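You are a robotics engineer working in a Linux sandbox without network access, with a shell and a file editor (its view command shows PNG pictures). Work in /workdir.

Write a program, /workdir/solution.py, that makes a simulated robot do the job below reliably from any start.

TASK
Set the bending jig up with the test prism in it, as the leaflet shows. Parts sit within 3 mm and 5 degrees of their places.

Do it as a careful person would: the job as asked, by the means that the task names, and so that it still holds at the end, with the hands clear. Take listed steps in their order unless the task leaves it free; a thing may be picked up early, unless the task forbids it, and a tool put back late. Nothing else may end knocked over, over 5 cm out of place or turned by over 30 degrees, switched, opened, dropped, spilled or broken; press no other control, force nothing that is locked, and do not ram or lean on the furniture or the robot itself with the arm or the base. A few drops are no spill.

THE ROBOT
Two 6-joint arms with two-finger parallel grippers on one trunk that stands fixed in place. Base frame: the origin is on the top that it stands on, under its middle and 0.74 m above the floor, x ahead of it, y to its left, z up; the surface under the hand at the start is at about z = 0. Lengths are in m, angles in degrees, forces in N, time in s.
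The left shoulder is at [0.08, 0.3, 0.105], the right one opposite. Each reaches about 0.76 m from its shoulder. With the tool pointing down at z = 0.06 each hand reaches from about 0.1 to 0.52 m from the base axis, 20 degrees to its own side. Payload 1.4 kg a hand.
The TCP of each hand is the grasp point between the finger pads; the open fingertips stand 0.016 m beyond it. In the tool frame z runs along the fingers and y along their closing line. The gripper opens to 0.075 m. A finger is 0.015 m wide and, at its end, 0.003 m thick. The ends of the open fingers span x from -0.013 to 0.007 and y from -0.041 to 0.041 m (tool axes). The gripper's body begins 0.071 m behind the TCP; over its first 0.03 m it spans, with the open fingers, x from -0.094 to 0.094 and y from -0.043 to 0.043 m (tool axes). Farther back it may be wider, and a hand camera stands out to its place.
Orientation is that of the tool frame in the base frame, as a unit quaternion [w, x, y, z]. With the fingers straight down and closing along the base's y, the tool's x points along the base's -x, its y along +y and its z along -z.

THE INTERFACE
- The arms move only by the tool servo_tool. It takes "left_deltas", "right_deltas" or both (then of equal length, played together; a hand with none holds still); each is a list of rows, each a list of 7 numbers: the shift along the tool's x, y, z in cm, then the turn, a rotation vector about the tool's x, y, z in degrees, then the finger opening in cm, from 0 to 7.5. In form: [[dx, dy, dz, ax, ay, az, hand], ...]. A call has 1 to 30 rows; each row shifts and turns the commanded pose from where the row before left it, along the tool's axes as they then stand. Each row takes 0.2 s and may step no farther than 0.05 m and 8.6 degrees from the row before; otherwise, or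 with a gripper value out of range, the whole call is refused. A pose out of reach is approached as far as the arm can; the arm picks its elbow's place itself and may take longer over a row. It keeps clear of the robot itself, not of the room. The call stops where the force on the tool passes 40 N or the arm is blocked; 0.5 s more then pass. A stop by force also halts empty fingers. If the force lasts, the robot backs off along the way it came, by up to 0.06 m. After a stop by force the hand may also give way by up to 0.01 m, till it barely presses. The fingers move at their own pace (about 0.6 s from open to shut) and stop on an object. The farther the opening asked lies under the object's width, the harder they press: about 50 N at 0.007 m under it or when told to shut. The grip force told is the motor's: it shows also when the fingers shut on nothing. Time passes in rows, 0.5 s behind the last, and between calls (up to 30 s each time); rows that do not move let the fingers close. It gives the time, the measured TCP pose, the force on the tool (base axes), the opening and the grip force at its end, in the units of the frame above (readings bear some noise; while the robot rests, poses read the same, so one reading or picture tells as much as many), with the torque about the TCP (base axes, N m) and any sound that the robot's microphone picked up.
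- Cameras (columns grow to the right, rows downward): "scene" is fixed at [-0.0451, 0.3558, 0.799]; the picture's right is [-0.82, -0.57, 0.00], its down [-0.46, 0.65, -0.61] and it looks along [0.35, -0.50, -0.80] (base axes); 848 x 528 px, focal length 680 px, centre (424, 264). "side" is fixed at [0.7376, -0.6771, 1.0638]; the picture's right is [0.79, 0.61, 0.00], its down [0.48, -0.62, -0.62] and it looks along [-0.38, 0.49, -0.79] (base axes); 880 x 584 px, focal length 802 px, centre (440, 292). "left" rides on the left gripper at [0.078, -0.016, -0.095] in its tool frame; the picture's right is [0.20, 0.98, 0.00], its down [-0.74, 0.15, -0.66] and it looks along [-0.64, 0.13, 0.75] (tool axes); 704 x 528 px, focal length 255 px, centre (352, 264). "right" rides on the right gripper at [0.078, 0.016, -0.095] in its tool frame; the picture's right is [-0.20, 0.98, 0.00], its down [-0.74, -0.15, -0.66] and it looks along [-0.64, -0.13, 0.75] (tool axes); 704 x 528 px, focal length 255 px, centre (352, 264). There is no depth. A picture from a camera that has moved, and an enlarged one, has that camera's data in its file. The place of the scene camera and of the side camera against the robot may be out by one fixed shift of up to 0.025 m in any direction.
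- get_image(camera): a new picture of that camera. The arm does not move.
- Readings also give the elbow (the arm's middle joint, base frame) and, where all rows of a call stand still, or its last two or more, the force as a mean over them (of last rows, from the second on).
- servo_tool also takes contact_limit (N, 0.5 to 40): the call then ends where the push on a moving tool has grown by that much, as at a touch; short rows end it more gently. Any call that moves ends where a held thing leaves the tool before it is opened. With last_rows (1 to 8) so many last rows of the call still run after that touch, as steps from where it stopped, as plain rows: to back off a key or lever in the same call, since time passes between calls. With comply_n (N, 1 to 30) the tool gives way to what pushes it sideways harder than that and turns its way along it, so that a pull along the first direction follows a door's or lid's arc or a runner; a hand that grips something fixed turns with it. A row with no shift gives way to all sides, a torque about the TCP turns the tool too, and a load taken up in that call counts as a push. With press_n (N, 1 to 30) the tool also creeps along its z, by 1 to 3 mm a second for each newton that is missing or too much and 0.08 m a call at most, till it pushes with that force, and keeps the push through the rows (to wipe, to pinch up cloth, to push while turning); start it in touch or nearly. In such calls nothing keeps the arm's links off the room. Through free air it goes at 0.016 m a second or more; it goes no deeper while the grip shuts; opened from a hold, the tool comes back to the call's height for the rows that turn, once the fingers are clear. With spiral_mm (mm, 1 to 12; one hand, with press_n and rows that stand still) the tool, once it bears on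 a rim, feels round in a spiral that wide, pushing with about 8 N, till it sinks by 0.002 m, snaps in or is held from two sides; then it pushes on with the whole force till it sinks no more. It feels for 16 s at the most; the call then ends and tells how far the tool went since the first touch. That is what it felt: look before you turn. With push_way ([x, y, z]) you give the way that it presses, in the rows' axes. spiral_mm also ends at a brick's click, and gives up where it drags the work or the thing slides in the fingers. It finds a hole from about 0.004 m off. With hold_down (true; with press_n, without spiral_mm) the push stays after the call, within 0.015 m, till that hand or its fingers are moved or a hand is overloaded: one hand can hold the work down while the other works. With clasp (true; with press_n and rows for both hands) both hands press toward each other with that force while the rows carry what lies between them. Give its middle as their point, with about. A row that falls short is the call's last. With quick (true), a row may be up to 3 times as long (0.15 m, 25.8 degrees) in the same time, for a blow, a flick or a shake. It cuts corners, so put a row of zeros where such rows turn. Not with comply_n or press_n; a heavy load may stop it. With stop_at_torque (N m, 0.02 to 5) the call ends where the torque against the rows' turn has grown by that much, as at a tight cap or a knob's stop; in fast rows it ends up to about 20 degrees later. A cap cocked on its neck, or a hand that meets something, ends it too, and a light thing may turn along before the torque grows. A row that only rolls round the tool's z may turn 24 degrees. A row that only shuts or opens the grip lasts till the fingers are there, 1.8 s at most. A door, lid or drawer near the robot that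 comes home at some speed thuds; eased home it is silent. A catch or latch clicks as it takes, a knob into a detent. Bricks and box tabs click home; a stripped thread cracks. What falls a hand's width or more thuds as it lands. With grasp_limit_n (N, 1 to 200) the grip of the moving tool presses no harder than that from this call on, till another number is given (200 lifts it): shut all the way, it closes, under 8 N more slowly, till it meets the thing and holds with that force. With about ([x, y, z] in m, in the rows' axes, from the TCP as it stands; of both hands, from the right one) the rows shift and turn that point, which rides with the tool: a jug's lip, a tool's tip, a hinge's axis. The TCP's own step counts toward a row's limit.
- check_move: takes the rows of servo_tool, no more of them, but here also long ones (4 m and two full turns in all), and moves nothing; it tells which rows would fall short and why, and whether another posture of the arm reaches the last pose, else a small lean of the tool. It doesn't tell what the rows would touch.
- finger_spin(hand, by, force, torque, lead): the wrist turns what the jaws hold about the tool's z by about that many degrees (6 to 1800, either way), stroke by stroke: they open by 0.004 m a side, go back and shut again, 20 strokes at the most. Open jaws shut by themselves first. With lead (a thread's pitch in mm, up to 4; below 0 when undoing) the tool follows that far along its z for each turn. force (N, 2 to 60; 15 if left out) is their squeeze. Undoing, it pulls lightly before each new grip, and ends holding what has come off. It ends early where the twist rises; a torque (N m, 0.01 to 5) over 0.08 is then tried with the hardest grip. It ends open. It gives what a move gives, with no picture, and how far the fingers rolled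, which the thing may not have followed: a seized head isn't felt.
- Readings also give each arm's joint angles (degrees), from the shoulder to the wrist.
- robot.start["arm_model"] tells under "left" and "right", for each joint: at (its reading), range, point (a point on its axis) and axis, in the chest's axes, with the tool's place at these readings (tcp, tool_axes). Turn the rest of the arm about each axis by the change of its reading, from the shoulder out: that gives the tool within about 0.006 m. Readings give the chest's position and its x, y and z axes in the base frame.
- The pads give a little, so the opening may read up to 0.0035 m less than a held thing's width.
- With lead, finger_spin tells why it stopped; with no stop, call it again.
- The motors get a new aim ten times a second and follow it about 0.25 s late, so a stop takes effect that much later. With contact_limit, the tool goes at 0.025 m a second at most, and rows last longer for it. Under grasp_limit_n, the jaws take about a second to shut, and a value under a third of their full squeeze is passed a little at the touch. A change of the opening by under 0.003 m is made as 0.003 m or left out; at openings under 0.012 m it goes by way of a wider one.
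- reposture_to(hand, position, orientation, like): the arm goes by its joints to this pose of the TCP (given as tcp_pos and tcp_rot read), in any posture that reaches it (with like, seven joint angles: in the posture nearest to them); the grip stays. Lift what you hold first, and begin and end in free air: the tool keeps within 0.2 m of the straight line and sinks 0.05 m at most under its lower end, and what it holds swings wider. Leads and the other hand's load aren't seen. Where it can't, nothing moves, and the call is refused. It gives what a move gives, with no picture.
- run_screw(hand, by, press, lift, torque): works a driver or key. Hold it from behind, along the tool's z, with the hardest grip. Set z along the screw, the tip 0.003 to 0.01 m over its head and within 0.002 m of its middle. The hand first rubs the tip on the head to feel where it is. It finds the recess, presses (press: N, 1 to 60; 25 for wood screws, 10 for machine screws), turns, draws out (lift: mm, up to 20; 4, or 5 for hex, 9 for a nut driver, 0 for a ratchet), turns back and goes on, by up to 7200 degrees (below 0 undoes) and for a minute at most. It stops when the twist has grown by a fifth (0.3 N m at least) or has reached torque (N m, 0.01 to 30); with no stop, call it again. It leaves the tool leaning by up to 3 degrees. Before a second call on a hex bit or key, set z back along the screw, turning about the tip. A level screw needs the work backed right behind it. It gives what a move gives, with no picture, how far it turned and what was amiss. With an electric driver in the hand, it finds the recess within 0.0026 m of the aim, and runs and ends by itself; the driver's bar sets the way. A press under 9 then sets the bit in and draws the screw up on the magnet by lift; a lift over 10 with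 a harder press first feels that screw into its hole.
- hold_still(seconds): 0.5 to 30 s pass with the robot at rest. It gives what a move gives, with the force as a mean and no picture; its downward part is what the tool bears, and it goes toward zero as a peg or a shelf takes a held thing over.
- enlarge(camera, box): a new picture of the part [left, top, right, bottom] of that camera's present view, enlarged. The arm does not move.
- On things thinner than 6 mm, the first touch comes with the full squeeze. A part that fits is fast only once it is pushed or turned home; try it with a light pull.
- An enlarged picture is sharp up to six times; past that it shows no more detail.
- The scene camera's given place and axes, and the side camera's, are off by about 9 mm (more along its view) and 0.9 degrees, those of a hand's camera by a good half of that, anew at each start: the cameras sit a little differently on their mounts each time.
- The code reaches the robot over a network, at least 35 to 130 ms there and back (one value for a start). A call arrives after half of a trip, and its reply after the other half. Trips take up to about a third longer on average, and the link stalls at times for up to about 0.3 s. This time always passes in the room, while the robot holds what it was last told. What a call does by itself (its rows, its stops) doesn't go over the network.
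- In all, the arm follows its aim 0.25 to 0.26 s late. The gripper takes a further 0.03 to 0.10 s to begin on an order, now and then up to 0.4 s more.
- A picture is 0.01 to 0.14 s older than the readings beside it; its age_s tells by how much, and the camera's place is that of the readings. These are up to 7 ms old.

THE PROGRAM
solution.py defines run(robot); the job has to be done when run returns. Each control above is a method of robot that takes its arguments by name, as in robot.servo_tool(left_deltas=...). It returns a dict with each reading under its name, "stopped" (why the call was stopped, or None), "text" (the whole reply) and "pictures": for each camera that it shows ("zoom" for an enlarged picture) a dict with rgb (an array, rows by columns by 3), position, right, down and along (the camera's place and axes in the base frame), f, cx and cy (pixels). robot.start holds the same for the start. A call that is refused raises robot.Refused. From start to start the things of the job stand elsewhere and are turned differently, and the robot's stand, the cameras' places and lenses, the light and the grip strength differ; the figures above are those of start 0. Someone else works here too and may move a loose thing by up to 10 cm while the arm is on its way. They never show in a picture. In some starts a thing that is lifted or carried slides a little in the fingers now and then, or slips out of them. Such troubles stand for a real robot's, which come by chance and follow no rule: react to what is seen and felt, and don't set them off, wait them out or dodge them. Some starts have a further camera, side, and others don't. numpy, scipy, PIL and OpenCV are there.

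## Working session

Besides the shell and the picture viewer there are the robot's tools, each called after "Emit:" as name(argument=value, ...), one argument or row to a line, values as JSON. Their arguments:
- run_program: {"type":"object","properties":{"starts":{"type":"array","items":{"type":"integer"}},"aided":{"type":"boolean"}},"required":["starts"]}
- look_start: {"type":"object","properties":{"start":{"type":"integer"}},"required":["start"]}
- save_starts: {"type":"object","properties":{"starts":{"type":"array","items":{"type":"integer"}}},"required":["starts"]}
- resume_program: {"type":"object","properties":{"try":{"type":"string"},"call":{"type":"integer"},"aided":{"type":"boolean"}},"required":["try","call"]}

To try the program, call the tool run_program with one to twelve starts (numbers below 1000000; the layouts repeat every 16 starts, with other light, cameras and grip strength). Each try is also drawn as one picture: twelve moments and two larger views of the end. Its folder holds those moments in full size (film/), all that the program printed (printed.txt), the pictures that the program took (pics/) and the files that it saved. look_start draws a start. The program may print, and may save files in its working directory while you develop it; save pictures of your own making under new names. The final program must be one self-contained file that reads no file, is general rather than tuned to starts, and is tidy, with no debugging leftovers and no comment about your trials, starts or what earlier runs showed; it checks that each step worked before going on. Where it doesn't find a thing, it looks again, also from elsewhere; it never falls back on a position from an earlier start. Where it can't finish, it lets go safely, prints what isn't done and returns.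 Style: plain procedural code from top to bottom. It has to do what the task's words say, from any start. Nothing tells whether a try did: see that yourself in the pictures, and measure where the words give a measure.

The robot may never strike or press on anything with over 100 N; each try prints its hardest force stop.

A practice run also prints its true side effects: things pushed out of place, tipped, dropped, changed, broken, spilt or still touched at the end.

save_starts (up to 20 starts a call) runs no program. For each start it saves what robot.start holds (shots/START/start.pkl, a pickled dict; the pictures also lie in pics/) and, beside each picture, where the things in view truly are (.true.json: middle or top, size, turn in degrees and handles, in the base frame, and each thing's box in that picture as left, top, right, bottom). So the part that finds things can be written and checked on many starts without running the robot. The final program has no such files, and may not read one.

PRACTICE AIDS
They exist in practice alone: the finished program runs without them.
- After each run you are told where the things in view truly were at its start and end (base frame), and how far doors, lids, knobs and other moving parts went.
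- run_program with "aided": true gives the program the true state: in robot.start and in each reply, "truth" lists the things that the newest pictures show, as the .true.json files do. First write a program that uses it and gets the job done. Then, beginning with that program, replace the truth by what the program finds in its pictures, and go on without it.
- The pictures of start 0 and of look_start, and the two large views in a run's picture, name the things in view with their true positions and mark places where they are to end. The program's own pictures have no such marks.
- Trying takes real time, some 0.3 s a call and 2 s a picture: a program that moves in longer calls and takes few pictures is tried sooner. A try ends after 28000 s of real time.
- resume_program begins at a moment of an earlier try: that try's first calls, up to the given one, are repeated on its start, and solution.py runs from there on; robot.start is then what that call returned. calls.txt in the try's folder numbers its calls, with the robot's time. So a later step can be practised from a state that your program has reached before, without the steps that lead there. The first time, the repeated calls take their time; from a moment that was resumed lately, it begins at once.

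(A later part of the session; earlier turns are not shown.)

View /tmp/a.png

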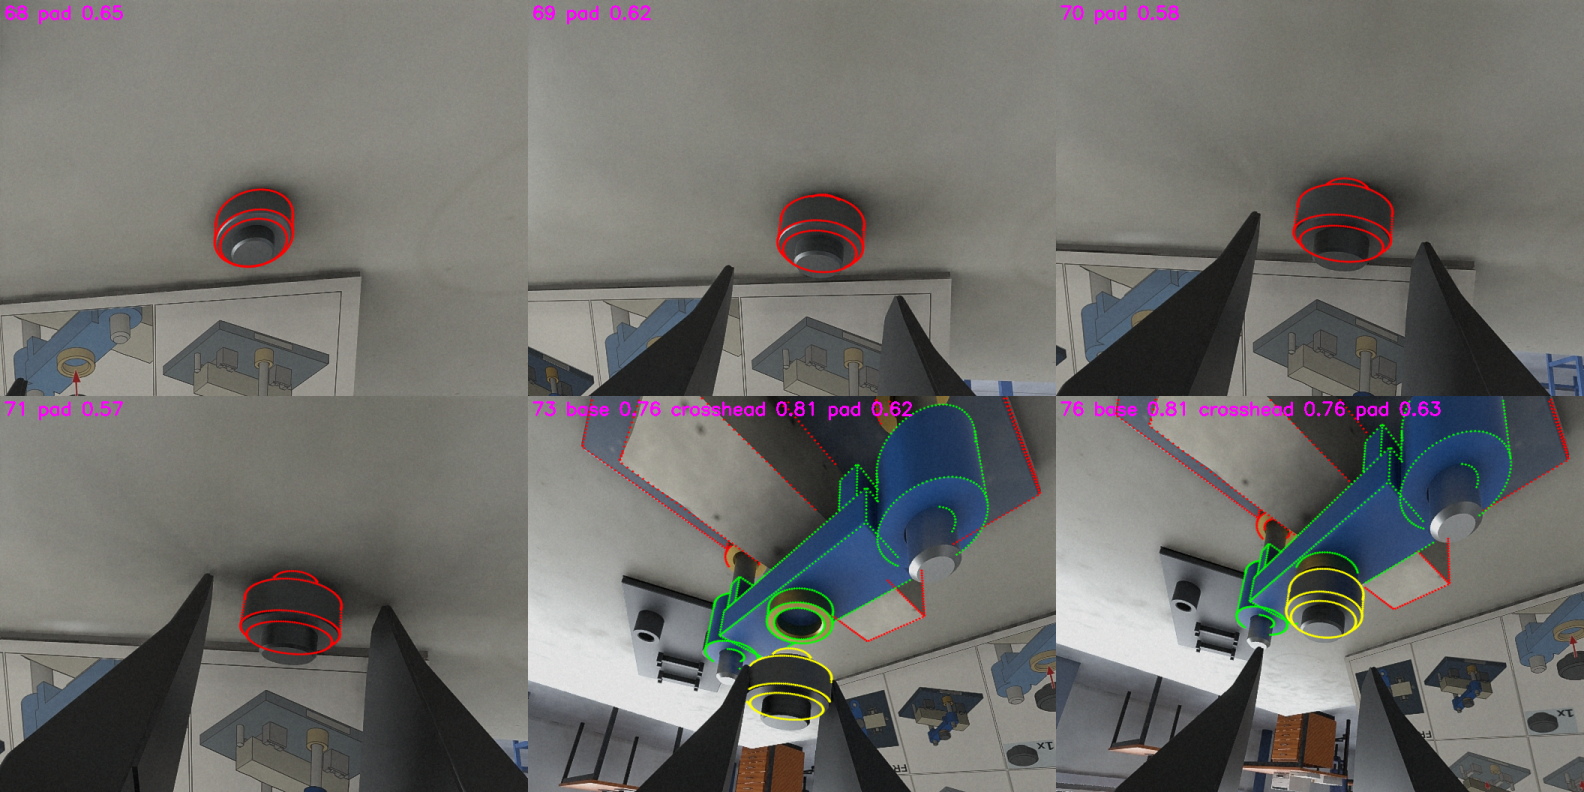

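```bash
cd /workdir && ls && wc -l src/*.py && cat build.sh && cat src/1_geometry.py src/2_models.py
```

```text
build.sh
dev
mont.py
pics
runs
shots
solution.py
src
start0
  134 src/1_geometry.py
  238 src/2_models.py
  264 src/3_fit.py
  149 src/4_belief.py
  119 src/5_arm.py
  260 src/6_look.py
  318 src/7_plan.py
  464 src/8_job.py
 1946 total
#!/bin/sh
cd /workdir; cat src/*.py > solution.py; [ "$1" = final ] || cat dev/hooks.py >> solution.py; python3 -c "exec(open('solution.py').read())"; wc -l solution.py
"""Sets the bending jig up as its leaflet shows: rollers, prism, columns, crosshead, pressure pad.

Every part is found by fitting a model of its edges to the pictures. The hand cameras measure the
held part and its seat in the same picture, so the errors of the soft arms drop out.
"""
from functools import lru_cache
from itertools import chain, islice, product

import cv2
import numpy as np
from scipy.spatial import ConvexHull
from scipy.spatial.transform import Rotation

MM = 0.001
DEG = np.pi / 180
HANDS = ("left", "right")
UP = np.array([0.0, 0.0, 1.0])


# ---------------------------------------------------------------- frames

def turn(vector):
    return cv2.Rodrigues(np.array(vector, float))[0]


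def turn_vector(R):
    return Rotation.from_matrix(R).as_rotvec()


def about(axis, angle):
    """Rotation about the x, y or z axis (0, 1, 2), in radians."""
    i, j = (axis + 1) % 3, (axis + 2) % 3
    R = np.eye(3)
    R[i, i] = R[j, j] = np.cos(angle)
    R[j, i] = np.sin(angle)
    R[i, j] = -R[j, i]
    return R


def frame(position=(0, 0, 0), R=None):
    T = np.eye(4)
    T[:3, 3] = position
    if R is not None:
        T[:3, :3] = R
    return T


def shifted(x, y, z):
    """A shift given in mm."""
    return frame((x * MM, y * MM, z * MM))


def spun(axis, degrees):
    return frame(R=about(axis, degrees * DEG))


def inverse(T):
    return frame(-T[:3, :3].T @ T[:3, 3], T[:3, :3].T)


def moved(T, points):
    return np.asarray(points) @ T[:3, :3].T + T[:3, 3]


def raised(T, height):
    return frame((0, 0, height)) @ T


def blend(A, B, share):
    R = A[:3, :3] @ turn(share * turn_vector(A[:3, :3].T @ B[:3, :3]))
    return frame(A[:3, 3] + share * (B[:3, 3] - A[:3, 3]), R)


def gap(A, B):
    """Distance and angle between two poses."""
    return np.linalg.norm(A[:3, 3] - B[:3, 3]), np.arccos(np.clip(((A[:3, :3] * B[:3, :3]).sum() - 1) / 2, -1, 1))


def twist(A, B, pivot):
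    """The shift of a pivot and the turn that lead from pose A to pose B, along A's axes."""
    step = inverse(A) @ B
    return np.concatenate([moved(step, pivot) - pivot, turn_vector(step[:3, :3])])


def twisted(A, change, pivot):
    return A @ frame(pivot + change[:3], turn(change[3:])) @ frame(-pivot)


def unit(v):
    return v / max(np.linalg.norm(v), 1e-12)


# ---------------------------------------------------------------- arm kinematics
# Joints, alike for both arms: pan, shoulder, elbow, wrist pitch, wrist yaw, roll.

UPPER_ARM, FOREARM, WRIST_LINK, ELBOW_BEND = 0.264, 0.2522, 0.074, 13.76 * DEG
WRIST_TO_TCP = np.array([0.044, 0.0, 0.1663])
ROOT = {"left": np.array([0.06, 0.3, 0.105]), "right": np.array([0.06, -0.3, 0.105])}
LOWEST = np.array([-140, -80, 20, -86, -85, -116]) * DEG
HIGHEST = np.array([140, 112, 168, 86.5, 85, 116]) * DEG
USUAL_JOINTS = np.array([0, 25, 75, 81, 0, 0]) * DEG
DOWN = np.diag([-1.0, 1.0, -1.0])


def tool_pose(hand, q):
    pan = about(2, q[0])
    slope = q[1] + q[2] - ELBOW_BEND
    out = 0.02 + UPPER_ARM * np.sin(q[1]) + FOREARM * np.sin(slope)
    up = UPPER_ARM * np.cos(q[1]) + FOREARM * np.cos(slope)
    link = pan @ about(1, q[1] + q[2] + q[3])
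    R = link @ about(0, q[4]) @ about(2, q[5])
    return frame(ROOT[hand] + pan @ [out, 0, up] + link[:, 2] * WRIST_LINK + R @ WRIST_TO_TCP, R)


def joints_for(hand, T):
    """Joint angles for a tool pose; out of reach, the elbow's angle falls below its range."""
    w = T[:3, 3] - T[:3, :3] @ WRIST_TO_TCP - ROOT[hand]
    pan = np.arctan2(w[1], w[0])
    M = about(2, -pan) @ T[:3, :3]
    pitch = np.arctan2(M[0, 2], M[2, 2]) % (2 * np.pi)
    out = np.hypot(w[0], w[1]) - 0.02 - WRIST_LINK * np.sin(pitch)
    up = w[2] - WRIST_LINK * np.cos(pitch)
    cosine = (out ** 2 + up ** 2 - UPPER_ARM ** 2 - FOREARM ** 2) / (2 * UPPER_ARM * FOREARM)
    bend = np.arccos(min(max(cosine, -1), 1))
    shoulder = np.arctan2(out, up) - np.arctan2(FOREARM * np.sin(bend), UPPER_ARM + FOREARM * np.cos(bend))
    elbow = bend + ELBOW_BEND
    return np.array([pan, shoulder, elbow, pitch - shoulder - elbow,
                     -np.arctan2(M[1, 2], np.hypot(M[0, 2], M[2, 2])), np.arctan2(M[1, 0], M[1, 1])])


def joint_room(q):
    return min((q - LOWEST).min(), (HIGHEST - q).min())


# ---------------------------------------------------------------- models (measures in mm)
# A model has edges and coloured spots to be matched with pictures, and convex solids that hide
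# things and are in the way. Its riders are (model, pose) pairs that move with it.

# Lightness and blueness against the table's, each with its tolerance.
COLOURS = {"table": (-0.05, 0.2, 0.0, 0.07), "slate": (-0.45, 0.22, 0.22, 0.09), "grey": (-0.45, 0.22, 0.11, 0.08),
           "stone": (0.12, 0.16, -0.03, 0.06), "blue": (-0.35, 0.35, 0.85, 0.3), "brass": (-0.35, 0.4, -0.45, 0.22),
           "print": (-0.65, 0.3, 0.25, 0.2), "steel": (-0.25, 0.45, 0.06, 0.1)}


def convex(points):
    points = np.asarray(points, float)
    middle = (points.min(0) + points.max(0)) / 2
    return {"planes": np.unique(ConvexHull(points).equations.round(6), axis=0), "middle": middle,
            "radius": np.linalg.norm(points - middle, axis=1).max(), "corners": points}


def empty_model():
    return {"lines": [], "rings": [], "flanks": [], "solids": [], "spots": [], "colours": [], "riders": []}


def rectangle(x0, x1, y0, y1, z):
    return [(x0, y0, z), (x1, y0, z), (x1, y1, z), (x0, y1, z)]


def circle(count):
    angles = np.arange(count) * 2 * np.pi / count
    return np.stack([np.cos(angles), np.sin(angles), 0 * angles], 1)


def add_loft(model, loops, faint=()):
    """A solid through some loops of corners; the faint loops give no edges."""
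    loops = [np.array(loop, float) * MM for loop in loops]
    for k, loop in enumerate(loops):
        if k not in faint:
            model["lines"] += zip(loop, np.roll(loop, 1, axis=0))
    for lower, upper in zip(loops, loops[1:]):
        model["lines"] += zip(lower, upper)
    model["solids"].append(convex(np.vstack(loops)))


def add_box(model, x0, x1, y0, y1, z0, z1, faint=()):
    add_loft(model, [rectangle(x0, x1, y0, y1, z0), rectangle(x0, x1, y0, y1, z1)], faint)


def add_turned(model, x, y, profile, bore=None, faint=()):
    """A round solid from (radius, height) pairs, with the mouth of a bore in its top."""
    profile = np.array(profile, float) * MM
    foot = np.array([x, y, 0]) * MM
    model["rings"] += [(foot + z * UP, r) for k, (r, z) in enumerate(profile) if k not in faint]
    if bore:
        model["rings"].append((foot + profile[-1, 1] * UP, bore * MM))
    model["flanks"] += [(foot, lower, upper) for lower, upper in zip(profile, profile[1:])]
    model["solids"].append(convex(np.vstack([foot + z * UP + r * circle(16) for r, z in profile])))


def add_hull(model, points):
    """A solid that gives no edges."""
    model["solids"].append(convex(np.array(points, float) * MM))


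def add_spots(model, colour, points):
    for point in points:
        model["spots"].append(np.array(point, float) * MM)
        model["colours"].append(list(COLOURS).index(colour))


def along(a, b, step):
    """Points along a line, and its direction at each."""
    count = int(np.linalg.norm(b - a) / step + 0.45)
    return a + np.outer((np.arange(count) + 0.5) / max(count, 1), b - a), np.tile(unit(b - a), (count, 1))


def probes(solid, step):
    """A solid's corners, and points along its edges."""
    hull = ConvexHull(solid["corners"])
    points = [hull.points[hull.vertices]]
    for face, (corners, neighbours) in enumerate(zip(hull.simplices, hull.neighbors)):
        for k, other in enumerate(neighbours):
            if other > face and hull.equations[face, :3] @ hull.equations[other, :3] < 0.999:
                points.append(along(*hull.points[np.delete(corners, k)], step)[0])
    return np.vstack(points)


def finished(model, step, probe_step=8, room=None):
    """Adds the points that are matched and probed; `room` is a solid to keep out of in place of its own."""
    pieces = [(np.zeros((0, 3)),) * 2] + [along(a, b, step * MM) for a, b in model["lines"]]
    for centre, radius in model["rings"]:
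        spokes = circle(int(9 * radius / (step * MM)))
        pieces.append((centre + radius * spokes, np.cross(UP, spokes)))
    solids = [room] if room else model["solids"]
    corners = np.vstack([solid["corners"] for solid in solids])
    model.update(points=np.vstack([p for p, _ in pieces]), tangents=np.vstack([t for _, t in pieces]),
                 spots=np.array(model["spots"]), colours=np.array(model["colours"]), step=step * MM,
                 corners=corners[ConvexHull(corners).vertices], low=corners.min(0), high=corners.max(0),
                 middle=(corners.min(0) + corners.max(0)) / 2, radius=np.linalg.norm(np.ptp(corners, axis=0)) / 2,
                 probes=np.vstack([probes(solid, probe_step * MM) for solid in solids]),
                 planes=np.vstack([solid["planes"] for solid in solids]),
                 first_planes=np.cumsum([0] + [len(solid["planes"]) for solid in solids[:-1]]))
    return model


def base_model():
    model = empty_model()
    add_box(model, -99.5, 99.5, -79.5, 79.5, 2.5, 17.5)
    for s in (1, -1):
        add_turned(model, 0, 58 * s, [(13.95, 18), (13.95, 40)], bore=8.7)
        add_spots(model, "brass", 11.5 * circle(6) + (0, 58 * s, 40))
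        add_turned(model, 86.5 * s, 0, [(5, 18), (5, 48.5), (1.5, 52)], faint=[0])
        x = 50 * s
        add_box(model, x - 3.9, x + 3.9, -33, 33, 18, 29.8, faint=[0])
        for t in (1, -1):
            add_loft(model, [rectangle(x - 14, x + 14, t * inner, t * 39, z)
                             for inner, z in ((33, 18), (33, 44.5), (35.5, 48))], faint=[1])
            for k in (1, -1):
                add_loft(model, [rectangle(x + k * side, x + k * 14, t * inner, t * 33, z)
                                 for side, inner, z in ((5.5, 21.5, 18), (5.5, 21.5, 44.5), (8, 24.5, 48))], faint=[1])
    add_spots(model, "slate", product((-88, -55, 55, 88), (-68, 68), [18]))
    add_spots(model, "slate", product((-88, 88), (-35, 35), [18]))
    return finished(model, 2)


def board_model():
    model = empty_model()
    add_box(model, -104.6, 104.6, -59.7, 59.7, 0.3, 7.6)
    for s in (1, -1):
        add_turned(model, -60, 35 * s, [(12.95, 8), (12.95, 32)], bore=8.5)
        for x in (20, 75):
            for k in (1, -1):
                add_box(model, x + 6 * k, x + 8.9 * k, 23.1 * s, 28.9 * s, 8, 21.8)
    for x in (20, 75):
        add_hull(model, rectangle(x - 4, x + 4, -30, 30, 8) + rectangle(x - 4, x + 4, -30, 30, 16))
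    add_spots(model, "grey", product((-95, -20, 47, 95), (-50, 0, 50), [8]))
    add_spots(model, "table", [*product((-70, 0, 70), (-78, 78), [0]), (-123, 0, 0), (123, 0, 0)])
    return finished(model, 2)


def rod_model(radius, length, chamfer):
    model = empty_model()
    half = length / 2
    add_turned(model, 0, 0, [(radius - chamfer, -half), (radius, chamfer - half),
                             (radius, half - chamfer), (radius - chamfer, half)])
    add_spots(model, "steel", [(0, 0, k * half / 4) for k in range(-3, 4)])
    return finished(model, 1.2, 15)


def prism_model():
    model = empty_model()
    add_box(model, -80, 80, -19.8, 19.8, -19.8, 19.8)
    add_spots(model, "stone", product((-70, -35, 0, 35, 70), (-10, 10), [20]))
    return finished(model, 2)


def crosshead_model():
    model = empty_model()
    add_box(model, -45.7, 45.7, -15.5, 15.5, 16, 31.8)
    add_turned(model, 0, 0, [(14.5, 32), (14.5, 39)], bore=11.1)
    for s in (1, -1):
        add_turned(model, 58 * s, 0, [(15.45, 0.1), (15.45, 32)], bore=7.25)
        add_box(model, 34.2 * s, 41.9 * s, -15.6, 15.6, 0, 16, faint=[1])
    add_spots(model, "blue", [*product((-42, -28, 28, 42), (-9, 9), [30]), (-69, 0, 30), (69, 0, 30)])
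    return finished(model, 1.5)


def pad_model():
    model = empty_model()
    add_turned(model, 0, 0, [(17, 8.5), (17, 19.5), (14.5, 22)])
    add_turned(model, 0, 0, [(8, 0), (9.2, 1.5), (9.2, 8.5)], faint=[1, 2])
    add_spots(model, "grey", 9 * circle(8) + (0, 0, 20))
    add_spots(model, "table", 36 * circle(8) + (0, 0, 12))
    return finished(model, 1)


def leaflet_model():
    """Its place is known only roughly, so it is given some room; but fingertips may come up to its foot."""
    model = empty_model()
    face = frame((0, -96.5, 4), about(0, 60 * DEG))
    add_loft(model, [moved(face, rectangle(-210, 210, 0, 300, z)) for z in (-4, 0)], faint=[0])
    add_loft(model, [moved(face, rectangle(107, 198, 27, 100, z)) for z in (-1, 0.1)], faint=[0])
    add_hull(model, rectangle(-210, 210, -90, 96, 0) + rectangle(-150, 150, 0, 40, 150))
    dark = [(118, 38), (185, 38), (118, 88), (185, 88), (-170, 183), (-130, 180), (25, 55), (75, 50)]
    blank = [(20, 282), (90, 282), (170, 282), (-150, 148), (-50, 146), (50, 120), (-130, 225), (50, 18)]
    add_spots(model, "print", moved(face, [(u, v, 0.2) for u, v in dark]))
    add_spots(model, "stone", moved(face, [(u, v, 0.2) for u, v in blank]))
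    room = np.vstack([moved(face, rectangle(-220, 220, 55, 310, 10)), rectangle(-220, 220, -93, 106, 0)])
    return finished(model, 4, 20, convex(room * MM))


def stand_model():
    """The mast and the arms' feet."""
    model = empty_model()
    for x, y, radius, height in ((0, 0, 60, 110), (0, 0, 35, 500), (60, 300, 55, 170), (60, -300, 55, 170)):
        add_hull(model, np.vstack([radius * circle(10) + (x, y, z) for z in (0, height)]))
    return finished(model, 4, 25)


def add_fingers(model, opening):
    for s in (1, -1):
        front, back, outer, heel, knee = [(np.array(line) + [0, opening / 2, 0]) * [1, s, 1] for line in (
            [(7.1, 0.05, 15.5), (7.25, 0.05, 1.7), (7.2, 3.35, -52)],
            [(-3.8, 0.05, 15.5), (-16.3, 0.05, 1.7), (-31.5, 1.1, -15), (-46.7, 2.1, -32), (-55, 2.7, -41.5)],
            [(6.9, 2.8, 15.9), (7.1, 7.65, -11.7), (7, 23.7, -50)],
            [(7, 29, -62), (7, 4, -62), (7, 29, -72), (7, 4, -72), (-80, 4, -70), (-80, 25, -70)],
            [(7.2, 0.9, -11.7), (-28.5, 0.9, -11.7), (-28.5, 6, -11.7)])]
        for line in (front, back, outer, np.array([front[0], back[0]]), np.array([front[0], outer[0]])):
            model["lines"] += zip(line * MM, line[1:] * MM)
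        add_hull(model, np.vstack([front[:2], back[:2], outer[:2], knee, back[0] + [0, 2.7 * s, 0]]))
        add_hull(model, np.vstack([knee, outer[1:], front[2], back[2:], heel]))


@lru_cache(64)
def finger_model(opening):
    """What a hand's camera sees of that hand, in the tool frame."""
    model = empty_model()
    add_fingers(model, opening)
    add_hull(model, rectangle(-90, -2, -50, 50, -58.5) + rectangle(-90, -2, -50, 50, -150))
    return finished(model, 1, 50)


@lru_cache(64)
def hand_model(opening):
    """The room that fingers, body, camera and wrist take up, in the tool frame."""
    model = empty_model()
    add_fingers(model, opening)
    for s in (1, -1):
        inner, outer = s * (opening / 2 + 3), s * min(opening / 2 + 24, 45)
        add_hull(model, rectangle(-28, -27, inner, inner + 3 * s, -12)
                 + rectangle(-91, -27, inner, outer, -50) + rectangle(-94, -27, inner, outer, -71))
    add_hull(model, rectangle(-94, 76, -45, 45, -71) + rectangle(-94, 98, -48, 48, -95) + rectangle(-94, 98, -50, 50, -125))
    add_hull(model, np.vstack([95 * circle(8) + (-44, 0, z) for z in (-125, -215)]))
    return finished(model, 20, 10)


MODELS = {"base": base_model(), "board": board_model(), "roller": rod_model(5, 64, 0.8),
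          "column": rod_model(7, 110, 2.1), "prism": prism_model(), "crosshead": crosshead_model(),
          "pad": pad_model(), "leaflet": leaflet_model(), "stand": stand_model()}
```

```bash
cd /workdir && cat src/3_fit.py src/4_belief.py
```

```text
# ---------------------------------------------------------------- fitting models to pictures
# Poses in this section are in the camera's frame; screens are (model, pose) pairs that may hide things.

HUE_GAIN = 2.5
table_tones = {}


def pixels(picture, points):
    depth = np.maximum(points[..., 2], 1e-4)
    return np.stack([picture["cx"] + picture["f"] * points[..., 0] / depth,
                     picture["cy"] + picture["f"] * points[..., 1] / depth], -1)


def tones(picture, blur):
    """The blurred picture on a log scale, with its hues stressed against its lightness."""
    if blur not in picture:
        image = cv2.GaussianBlur(np.log(picture["rgb"].astype(np.float32) + 25), (0, 0), blur)
        picture[blur] = HUE_GAIN * image - (HUE_GAIN - 1) * image.mean(2, keepdims=True)
    return picture[blur]


def sampled(picture, blur, spots):
    at = (spots - 0.5).astype(np.float32)
    return cv2.remap(tones(picture, blur), at[..., 0], at[..., 1], cv2.INTER_LINEAR, borderMode=cv2.BORDER_REPLICATE)


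def outline(model, eye):
    """Points and tangents of the fixed edges, and of the round parts' contours as seen from the eye."""
    pieces = [(model["points"], model["tangents"])]
    for foot, (r0, z0), (r1, z1) in model["flanks"]:
        e = eye - foot
        cosine = (r0 + (r1 - r0) / (z1 - z0) * (e[2] - z0)) / max(np.hypot(e[0], e[1]), 1e-9)
        if abs(cosine) < 1:
            for s in (1, -1):
                spoke = about(2, np.arctan2(e[1], e[0]) + s * np.arccos(cosine))[:, 0]
                pieces.append(along(foot + r0 * spoke + z0 * UP, foot + r1 * spoke + z1 * UP, model["step"]))
    return np.vstack([p for p, _ in pieces]), np.vstack([t for _, t in pieces])


def hidden(model, eye, points, grow):
    """Which points lie behind or inside the model's solids, grown by so much."""
    covered = np.zeros(len(points), bool)
    rays = points - eye
    lengths = (rays * rays).sum(1)
    for solid in model["solids"]:
        towards = solid["middle"] - eye
        reach = rays @ towards
        share = np.clip(reach / lengths, 0, 1)
        near = ~covered & (towards @ towards - share * (2 * reach - share * lengths) < (solid["radius"] + abs(grow)) ** 2)
        if near.any():
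            normals, offsets = solid["planes"][:, :3], solid["planes"][:, 3] - grow
            a, b = normals @ eye + offsets, points[near] @ normals.T + offsets
            cut = a / np.where(np.abs(a - b) < 1e-12, 1e-12, a - b)
            enter = np.where(a > 0, np.where(b > 0, 2, cut), 0).max(1)
            covered[near] = enter < np.where((a <= 0) & (b > 0), cut, 1).min(1)
    return covered


def in_view(picture, points, screens):
    """Which points the picture shows."""
    spots = pixels(picture, points)
    rows, columns = picture["rgb"].shape[:2]
    shown = (points[:, 2] > 0.03) & (spots > 3).all(1) & (spots < [columns - 3, rows - 3]).all(1)
    for model, pose in screens:
        back = inverse(pose)
        shown[shown] = ~hidden(model, back[:3, 3], moved(back, points[shown]), 0.4 * MM)
    return shown


def own_edges(picture, model, pose, most=None):
    """The edge points that the model doesn't hide itself, and the edge's normal in the picture at each."""
    eye = inverse(pose)[:3, 3]
    points, tangents = outline(model, eye)
    if most and len(points) > most:
        some = np.linspace(0, len(points) - 1, most).astype(int)
        points, tangents = points[some], tangents[some]
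    shown = ~hidden(model, eye, points, -0.2 * MM)
    points, tangents = points[shown], tangents[shown]
    seen = moved(pose, points)
    runs = (pixels(picture, moved(pose, points + 1e-4 * tangents)) - pixels(picture, seen)) / 1e-4
    lengths = np.linalg.norm(runs, axis=1)
    keep = (seen[:, 2] > 0.01) & (lengths * seen[:, 2] > 0.2 * picture["f"])
    return points[keep], runs[keep, ::-1] * [-1, 1] / lengths[keep, None]


def visible_edges(picture, model, pose, screens):
    """The edges of a model and of its riders that the picture shows, and their share of all."""
    bodies = [(body, pose @ local) for body, local in [(model, np.eye(4)), *model["riders"]]]
    pieces = []
    for k, (body, place) in enumerate(bodies):
        points, normals = own_edges(picture, body, place)
        seen = moved(place, points)
        pieces.append((seen, normals, in_view(picture, seen, screens + bodies[:k] + bodies[k + 1:])))
    seen, normals, shown = map(np.concatenate, zip(*pieces))
    return moved(inverse(pose), seen[shown]), normals[shown], shown.sum() / max(len(shown), 1)


def edges_across(picture, spots, normals, reach):
    """Offsets and strengths (0 to 1) of the strongest steps in colour along each normal."""
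    blur = 0.8 if reach <= 8 else 1.3 if reach <= 20 else 2.2
    step = 0.7 * blur
    offsets = np.arange(-int(reach / step) - 3, int(reach / step) + 4) * step
    profile = 0
    for side in (-2 * blur, 0, 2 * blur):
        at = (spots + side * normals[:, ::-1] * [1, -1])[:, None] + normals[:, None] * offsets[None, :, None]
        profile = profile + sampled(picture, blur, at) / 3
    slope = np.linalg.norm(profile[:, 2:] - profile[:, :-2], axis=2)
    a, b, c = slope[:, :-2], slope[:, 1:-1], slope[:, 2:]
    peaks = np.where((b > a) & (b >= c), b, 0)
    places = offsets[2:-2] + 0.5 * step * (a - c) / np.minimum(a - 2 * b + c, -1e-6)
    best = np.argsort(-peaks, axis=1)[:, :4]
    peaks = np.take_along_axis(peaks, best, 1)
    return np.where(peaks > 0, np.take_along_axis(places, best, 1), 0), peaks ** 2 / (peaks ** 2 + 0.06 ** 2)


def fit(picture, model, expected, doubt, screens, start, spreads):
    """Moves the model from a start pose till its edges lie on those of the picture.

    `doubt` is the covariance of the expected pose, as a twist about the model's middle; `spreads` are
    the search widths in mm. Gives the pose and its covariance, the count and the share of the edge
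    points that are in view, and as a score the share of these that was found.
    """
    pivot, pose, stiffness = model["middle"], start, np.linalg.inv(doubt)
    for spread in spreads:
        points, normals, share = visible_edges(picture, model, pose, screens)
        if len(points) < 12:
            return {"pose": start, "doubt": doubt, "count": 0, "share": 0.0, "score": 0.0}
        spots = pixels(picture, moved(pose, points))
        scale = MM * picture["f"] / np.median(moved(pose, points)[:, 2])
        width = max(spread * scale, 0.7)
        offsets, strengths = edges_across(picture, spots, normals, 2.5 * width + 1)
        for narrowing in (1, 1, 1, 0.7, 0.7):
            seen = moved(pose, points)
            misses = offsets - ((pixels(picture, seen) - spots) * normals).sum(1)[:, None]
            likely = strengths * np.exp(-0.5 * (misses / (narrowing * width)) ** 2)
            weights = likely.sum(1) / (likely.sum(1) + 0.25) * np.sqrt(likely.max(1)) / (8 * width ** 2)
            across = np.column_stack([normals, -(normals * seen[:, :2]).sum(1) / seen[:, 2]])
            across = across * picture["f"] / seen[:, 2:] @ pose[:3, :3]
            rows = np.hstack([across, np.cross(points - pivot, across)])
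            firmness = stiffness + (rows.T * weights) @ rows
            pull = (rows.T * weights) @ ((likely * misses).sum(1) / (likely.sum(1) + 1e-9))
            pose = twisted(pose, np.linalg.solve(firmness, pull - stiffness @ twist(expected, pose, pivot)), pivot)
    found = (strengths * np.exp(-0.5 * (misses / max(0.5 * scale, 1.0)) ** 2)).max(1)
    return {"pose": pose, "doubt": np.linalg.inv(firmness), "count": len(points), "share": share, "score": found.mean()}


def worth(result):
    """A fit's score, marked down where little of the model is in view."""
    return result["score"] * min(1, 0.5 + result["share"])


# ---------------------------------------------------------------- searching pictures

EDGE_WAYS = 8


def level_grid(picture, camera, screens, level):
    """For every eighth pixel: where its ray comes down to a level, and whether no screen is in between."""
    rows, columns = picture["rgb"].shape[:2]
    u, v = np.meshgrid(np.arange(4, columns, 8), np.arange(4, rows, 8))
    rays = np.stack([(u - picture["cx"]) / picture["f"], (v - picture["cy"]) / picture["f"], 1 + 0 * u], -1)
    ends = (rays * ((camera[2, 3] - level) / np.maximum(-rays @ camera[2, :3], 0.05))[..., None]).reshape(-1, 3)
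    return moved(camera, ends).reshape(rays.shape), in_view(picture, ends, screens).reshape(u.shape)


def colour_maps(picture, camera, screens):
    """How well each pixel matches each of COLOURS."""
    if "colours" not in picture:
        places, shown = level_grid(picture, camera, screens, 0)
        shown &= (np.abs(places[..., 0] - 0.35) < 0.35) & (np.abs(places[..., 1]) < 0.55)
        samples = tones(picture, 0.8)[4::8, 4::8]
        if shown.mean() > 0.15 or picture["camera"] not in table_tones:
            samples = samples[shown] if shown.any() else samples.reshape(-1, 3)
            table_tones[picture["camera"]] = np.median(samples[samples.sum(1) >= np.percentile(samples.sum(1), 55)], 0)
        tint = tones(picture, 0.8) - table_tones[picture["camera"]]
        light, blue = tint.mean(2), (tint[..., 2] - tint[..., 0]) / HUE_GAIN
        picture["colours"] = np.array([np.exp(-0.5 * (((light - l) / dl) ** 2 + ((blue - b) / db) ** 2))
                                       for l, dl, b, db in COLOURS.values()])
    return picture["colours"]


def colour_match(picture, camera, model, pose, screens):
    """How well the picture's colours agree with the model's spots."""
    seen = moved(pose, model["spots"])
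    shown = in_view(picture, seen, screens)
    columns, rows = pixels(picture, seen[shown]).astype(int).T
    return (colour_maps(picture, camera, screens)[model["colours"][shown], rows, columns].sum() + 0.4) / (shown.sum() + 1)


def gloss_match(picture, model, pose, screens):
    """How much a rod's place looks like one (0 to 1): shaded across, even along, and ending at its ends."""
    eye, (radius, _, half) = inverse(pose)[:3, 3], model["high"]
    spokes = np.array([about(2, np.arctan2(eye[1], eye[0]) + angle * DEG)[:, 0] for angle in range(-54, 55, 18)])
    face = 2 * radius * abs(eye[2]) / np.hypot(eye[0], eye[1])
    below, above = [s * (half + 2 * MM + face * (s * eye[2] > half)) for s in (-1, 1)]
    heights = np.array([below, *np.linspace(-0.85, 0.85, 14) * half, above])
    seen = moved(pose, radius * spokes + heights[:, None, None] * UP)
    shown = in_view(picture, seen[1:-1].reshape(-1, 3), screens).reshape(14, -1).mean(1) > 0.7
    if shown.sum() < 6 or not shown[[0, -1]].any():
        return 0.0
    rows = sampled(picture, 0.8, pixels(picture, seen))
    body, ends = rows[1:-1][shown], (rows[[0, -1]] - rows[[1, -2]])[shown[[0, -1]]]
    contrast = min(body.mean(0).std(0).mean(), *np.sqrt((ends ** 2).mean((1, 2))))
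    return contrast / (contrast + body.std(0).mean() + 0.03)


def answer_maps(picture, camera, screens, level, shrink):
    """Shrunken maps, side by side, of the edges in each direction and of each colour."""
    def small(image):
        return cv2.resize(image, None, fx=1 / shrink, fy=1 / shrink, interpolation=cv2.INTER_AREA)

    image = small(tones(picture, 0.8))
    gx, gy = cv2.Sobel(image, -1, 1, 0) / 4, cv2.Sobel(image, -1, 0, 1) / 4
    power = (gx * gx + gy * gy).sum(2)
    way = np.arctan2(2 * (gx * gy).sum(2), (gx * gx - gy * gy).sum(2)) / 2
    edges = (power / (power + 0.15 ** 2) * np.cos(way - k * np.pi / EDGE_WAYS) ** 6 for k in range(EDGE_WAYS))
    edges = [cv2.GaussianBlur(cv2.dilate(edge, np.ones((3, 3))), (0, 0), 0.9) for edge in edges]
    clutter = 0.6 * sum(edges) / EDGE_WAYS
    maps = chain((1.5 * (edge - clutter) for edge in edges), map(small, colour_maps(picture, camera, screens)))
    shown = cv2.resize(level_grid(picture, camera, screens, level + MM)[1].astype(np.float32), image.shape[1::-1])
    return np.hstack([layer * shown + 0.2 * (1 - shown) for layer in maps]), image.shape[1]


def search(picture, camera, screens, model, rests, centre, reach, step):
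    """The most promising poses, in the world, of a model that is shifted about from any of the rests.

    The rests are poses at the origin; the model is tried every `step` within `reach` (x, y) of `centre`,
    which lies on the surface that bears it.
    """
    back, maps, found = inverse(camera), {}, []
    size = min(0.45 * np.linalg.norm(camera[:3, 3] - centre), 60 * step)
    counts = np.ceil(2 * np.array(reach) / size).astype(int)
    halves = np.array(reach) / counts
    shifts = np.array(list(product(*[np.linspace(-h, h, int(2 * h / step) + 2) for h in halves], [0])))
    offsets = (shifts @ back[:3, :3].T).astype(np.float32)
    for i, j in product(*map(range, counts)):
        tile = centre + np.append(halves * (2 * np.array([i, j]) + 1) - reach, 0)
        if not in_view(picture, moved(back, tile + shifts[::7]), []).any():
            continue
        shrink = 1.4 ** max(0, round(np.log(0.45 * step * picture["f"] / max(moved(back, tile)[2], 0.08)) / np.log(1.4)))
        if shrink not in maps:
            maps[shrink] = answer_maps(picture, camera, screens, centre[2], shrink)
        answers, width = maps[shrink]
        for rest in rests:
            pose = back @ frame(tile) @ rest
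            points, normals = own_edges(picture, model, pose, 220)
            if len(points) < 12:
                continue
            ways = np.round(np.arctan2(normals[:, 1], normals[:, 0]) / np.pi * EDGE_WAYS) % EDGE_WAYS
            channels = np.concatenate([ways, EDGE_WAYS + model["colours"]]).astype(np.float32)
            seen = moved(pose, np.vstack([points, model["spots"]])).astype(np.float32)
            zoom = np.float32(picture["f"] / shrink) / np.maximum(seen[:, 2:] + offsets[:, 2], 0.02)
            u = np.clip((seen[:, :1] + offsets[:, 0]) * zoom + np.float32(picture["cx"] / shrink - 0.5), 0, width - 1)
            v = (seen[:, 1:2] + offsets[:, 1]) * zoom + np.float32(picture["cy"] / shrink - 0.5)
            values = cv2.remap(answers, u + channels[:, None] * width, v, cv2.INTER_NEAREST, borderMode=cv2.BORDER_REPLICATE)
            scores = values[:len(points)].mean(0) * (0.25 + values[len(points):].mean(0))
            found.append((scores.max(), frame(tile + shifts[scores.argmax()]) @ rest))
    best = []
    for _, pose in sorted(found, key=lambda entry: -entry[0]):
        if len(best) < 4 and all(gap(pose, other)[0] > 3 * step or gap(pose, other)[1] > 20 * DEG for other in best):
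            best.append(pose)
    return best


# ---------------------------------------------------------------- what is known
# One Kalman filter holds the errors of both arms and of the fixed cameras, and the places of all
# things on the table. Other things ride on the board, on the base or in a hand.

ORDER = ("roller 1", "roller 2", "prism", "column 1", "column 2", "crosshead", "pad")
BIG_THINGS, LOOSE_PARTS, RODS = ("leaflet", "base", "board"), ("crosshead", "prism", "pad"), ("roller", "column")
FIXED_CAMERAS = ("scene", "side")
# An arm's errors: lasting and passing joint offsets, then the shift and the tilt of its foot.
ARM_DOUBT = np.concatenate([np.array([1, 1, 1, 2.6, 2.2, 2.6] + [0.2] * 6) * DEG, [25 * MM] * 3, [0.7 * DEG, 1.1 * DEG]])
TCP_DOUBT = 5 * MM
CAMERA_DOUBT = np.array([15 * MM] * 3 + [0.7 * DEG] * 3)
PLACE_DOUBT = np.array([40 * MM, 40 * MM, 20 * DEG])
MODEL_DOUBT = np.diag(np.array([0.3 * MM] * 3 + [0.2 * DEG] * 3) ** 2)
DOUBTS = {**dict.fromkeys(HANDS, ARM_DOUBT), **dict.fromkeys(FIXED_CAMERAS, CAMERA_DOUBT),
          **dict.fromkeys(BIG_THINGS + ORDER, PLACE_DOUBT)}
SLOTS = dict(zip(DOUBTS, np.split(np.arange(sum(map(len, DOUBTS.values()))), np.cumsum([*map(len, DOUBTS.values())]))))

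rig = {}
arms = {}
belief = {}
things = {}
last_places = {}
tried_poses = {}


class Mishap(Exception):
    """A step that did not work."""


def kind(name):
    return name.split()[0]


def other_hand(hand):
    return HANDS[hand == "left"]


def model_of(name):
    return MODELS[kind(name)]


def arm_errors(hand, state):
    errors = (belief["mean"] if state is None else state)[SLOTS[hand]]
    foot = frame(ROOT[hand] + errors[12:15], turn([errors[15], errors[16], 0])) @ frame(-ROOT[hand])
    return errors[:6] + errors[6:12], foot


def true_tool(hand, joints=None, state=None):
    offsets, foot = arm_errors(hand, state)
    return foot @ tool_pose(hand, (arms[hand]["joints"] if joints is None else joints) + offsets)


def joints_to(hand, pose):
    offsets, foot = arm_errors(hand, None)
    return joints_for(hand, inverse(foot) @ pose) - offsets


def camera_pose(picture, state=None):
    camera = picture["camera"]
    if camera in HANDS:
        return true_tool(camera, picture["joints"], state) @ arms[camera]["mount"]
    return twisted(picture["given"], (belief["mean"] if state is None else state)[SLOTS[camera]], np.zeros(3))


def pose_of(name, state=None):
    on, local = things[name]["on"], things[name]["local"]
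    if on == "table":
        x, y, yaw = (belief["mean"] if state is None else state)[SLOTS[name]]
        return frame((x, y, 0), about(2, yaw)) @ local
    return (true_tool(on, state=state) if on in HANDS else pose_of(on, state)) @ local


def fade(slot, spread, kept=0.0):
    """Lets the filter forget all but a share of what it knows of some of its figures."""
    belief["mean"][slot] *= kept
    belief["doubt"][slot, :] *= kept
    belief["doubt"][:, slot] *= kept
    belief["doubt"][slot, slot] += (1 - kept ** 2) * spread ** 2


def put_on_table(name, pose, doubt=PLACE_DOUBT):
    things[name] = {"on": "table", "local": frame((0, 0, pose[2, 3]), pose[:3, :3])}
    fade(SLOTS[name], doubt)
    belief["mean"][SLOTS[name][:2]] = pose[:2, 3]


def slopes_of(pose_at, state, slots, pivot):
    """A pose that depends on the filter's figures, and the slopes of its twist by some of them."""
    pose, slopes = pose_at(state), np.zeros((6, len(state)))
    for k in slots:
        slopes[:, k] = twist(pose, pose_at(state + 1e-5 * (np.arange(len(state)) == k)), pivot) / 1e-5
    return pose, slopes


def start_belief():
    """At first it is only known that each TCP lies close to where it is read, however the hand is turned."""
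    spreads = np.concatenate(list(DOUBTS.values()))
    belief.update(mean=0 * spreads, doubt=np.diag(spreads ** 2))
    for hand in HANDS:
        slopes = slopes_of(lambda state: true_tool(hand, USUAL_JOINTS, state), belief["mean"], SLOTS[hand], np.zeros(3))[1][:3]
        shared = slopes @ belief["doubt"]
        belief["doubt"] -= shared.T @ np.linalg.solve(shared @ slopes.T + TCP_DOUBT ** 2 * np.eye(3), shared)


def expectation(name, picture, state):
    """The pose of a thing on the table in a camera's frame, its slopes by the filter's figures, and its doubt."""
    expected, slopes = slopes_of(lambda figures: inverse(camera_pose(picture, figures)) @ pose_of(name, figures),
                                 state, (*SLOTS[picture["camera"]], *SLOTS[name]), model_of(name)["middle"])
    return expected, slopes, slopes @ belief["doubt"] @ slopes.T + MODEL_DOUBT


def learn(name, picture, result):
    """Takes the fit of a thing on the table into the filter; a surprise makes the filter less sure.

    The leaflet is mostly seen in part only, so its fits count little and teach nothing about other things.
    """
    state, rough = belief["mean"], name == "leaflet"
    taught = np.isin(np.arange(len(state)), SLOTS[name]) | (not rough)
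    expected, slopes, doubt = expectation(name, picture, state)
    news = twist(expected, result["pose"], model_of(name)["middle"])
    surprise = np.clip(news @ np.linalg.solve(doubt + result["doubt"], news) / 14, 1, 4)
    widening = np.where(taught & slopes.any(0), np.sqrt(surprise), 1)
    belief["doubt"] = belief["doubt"] * np.outer(widening, widening)
    for _ in range(3):
        expected, slopes, doubt = expectation(name, picture, state)
        gain = taught[:, None] * (belief["doubt"] @ slopes.T @ np.linalg.inv(doubt))
        news = twist(expected, result["pose"], model_of(name)["middle"]) + slopes @ (state - belief["mean"])
        state = belief["mean"] + gain @ news
    left, noise = np.eye(len(state)) - gain @ slopes, result["doubt"] + MODEL_DOUBT * (400 if rough else 1)
    belief.update(mean=state, doubt=left @ belief["doubt"] @ left.T + gain @ noise @ gain.T)


def lose(name):
    last_places.setdefault(name, []).append(moved(pose_of(name), model_of(name)["middle"]))
    del things[name]


def obstacles(but=()):
    return [(MODELS["stand"], np.eye(4))] + [(model_of(name), pose_of(name)) for name in things if name not in but]


def is_fitted(name):
    return name in things and "fitted" in things[name]


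def held_by(hand):
    return [name for name in things if things[name]["on"] == hand]
```

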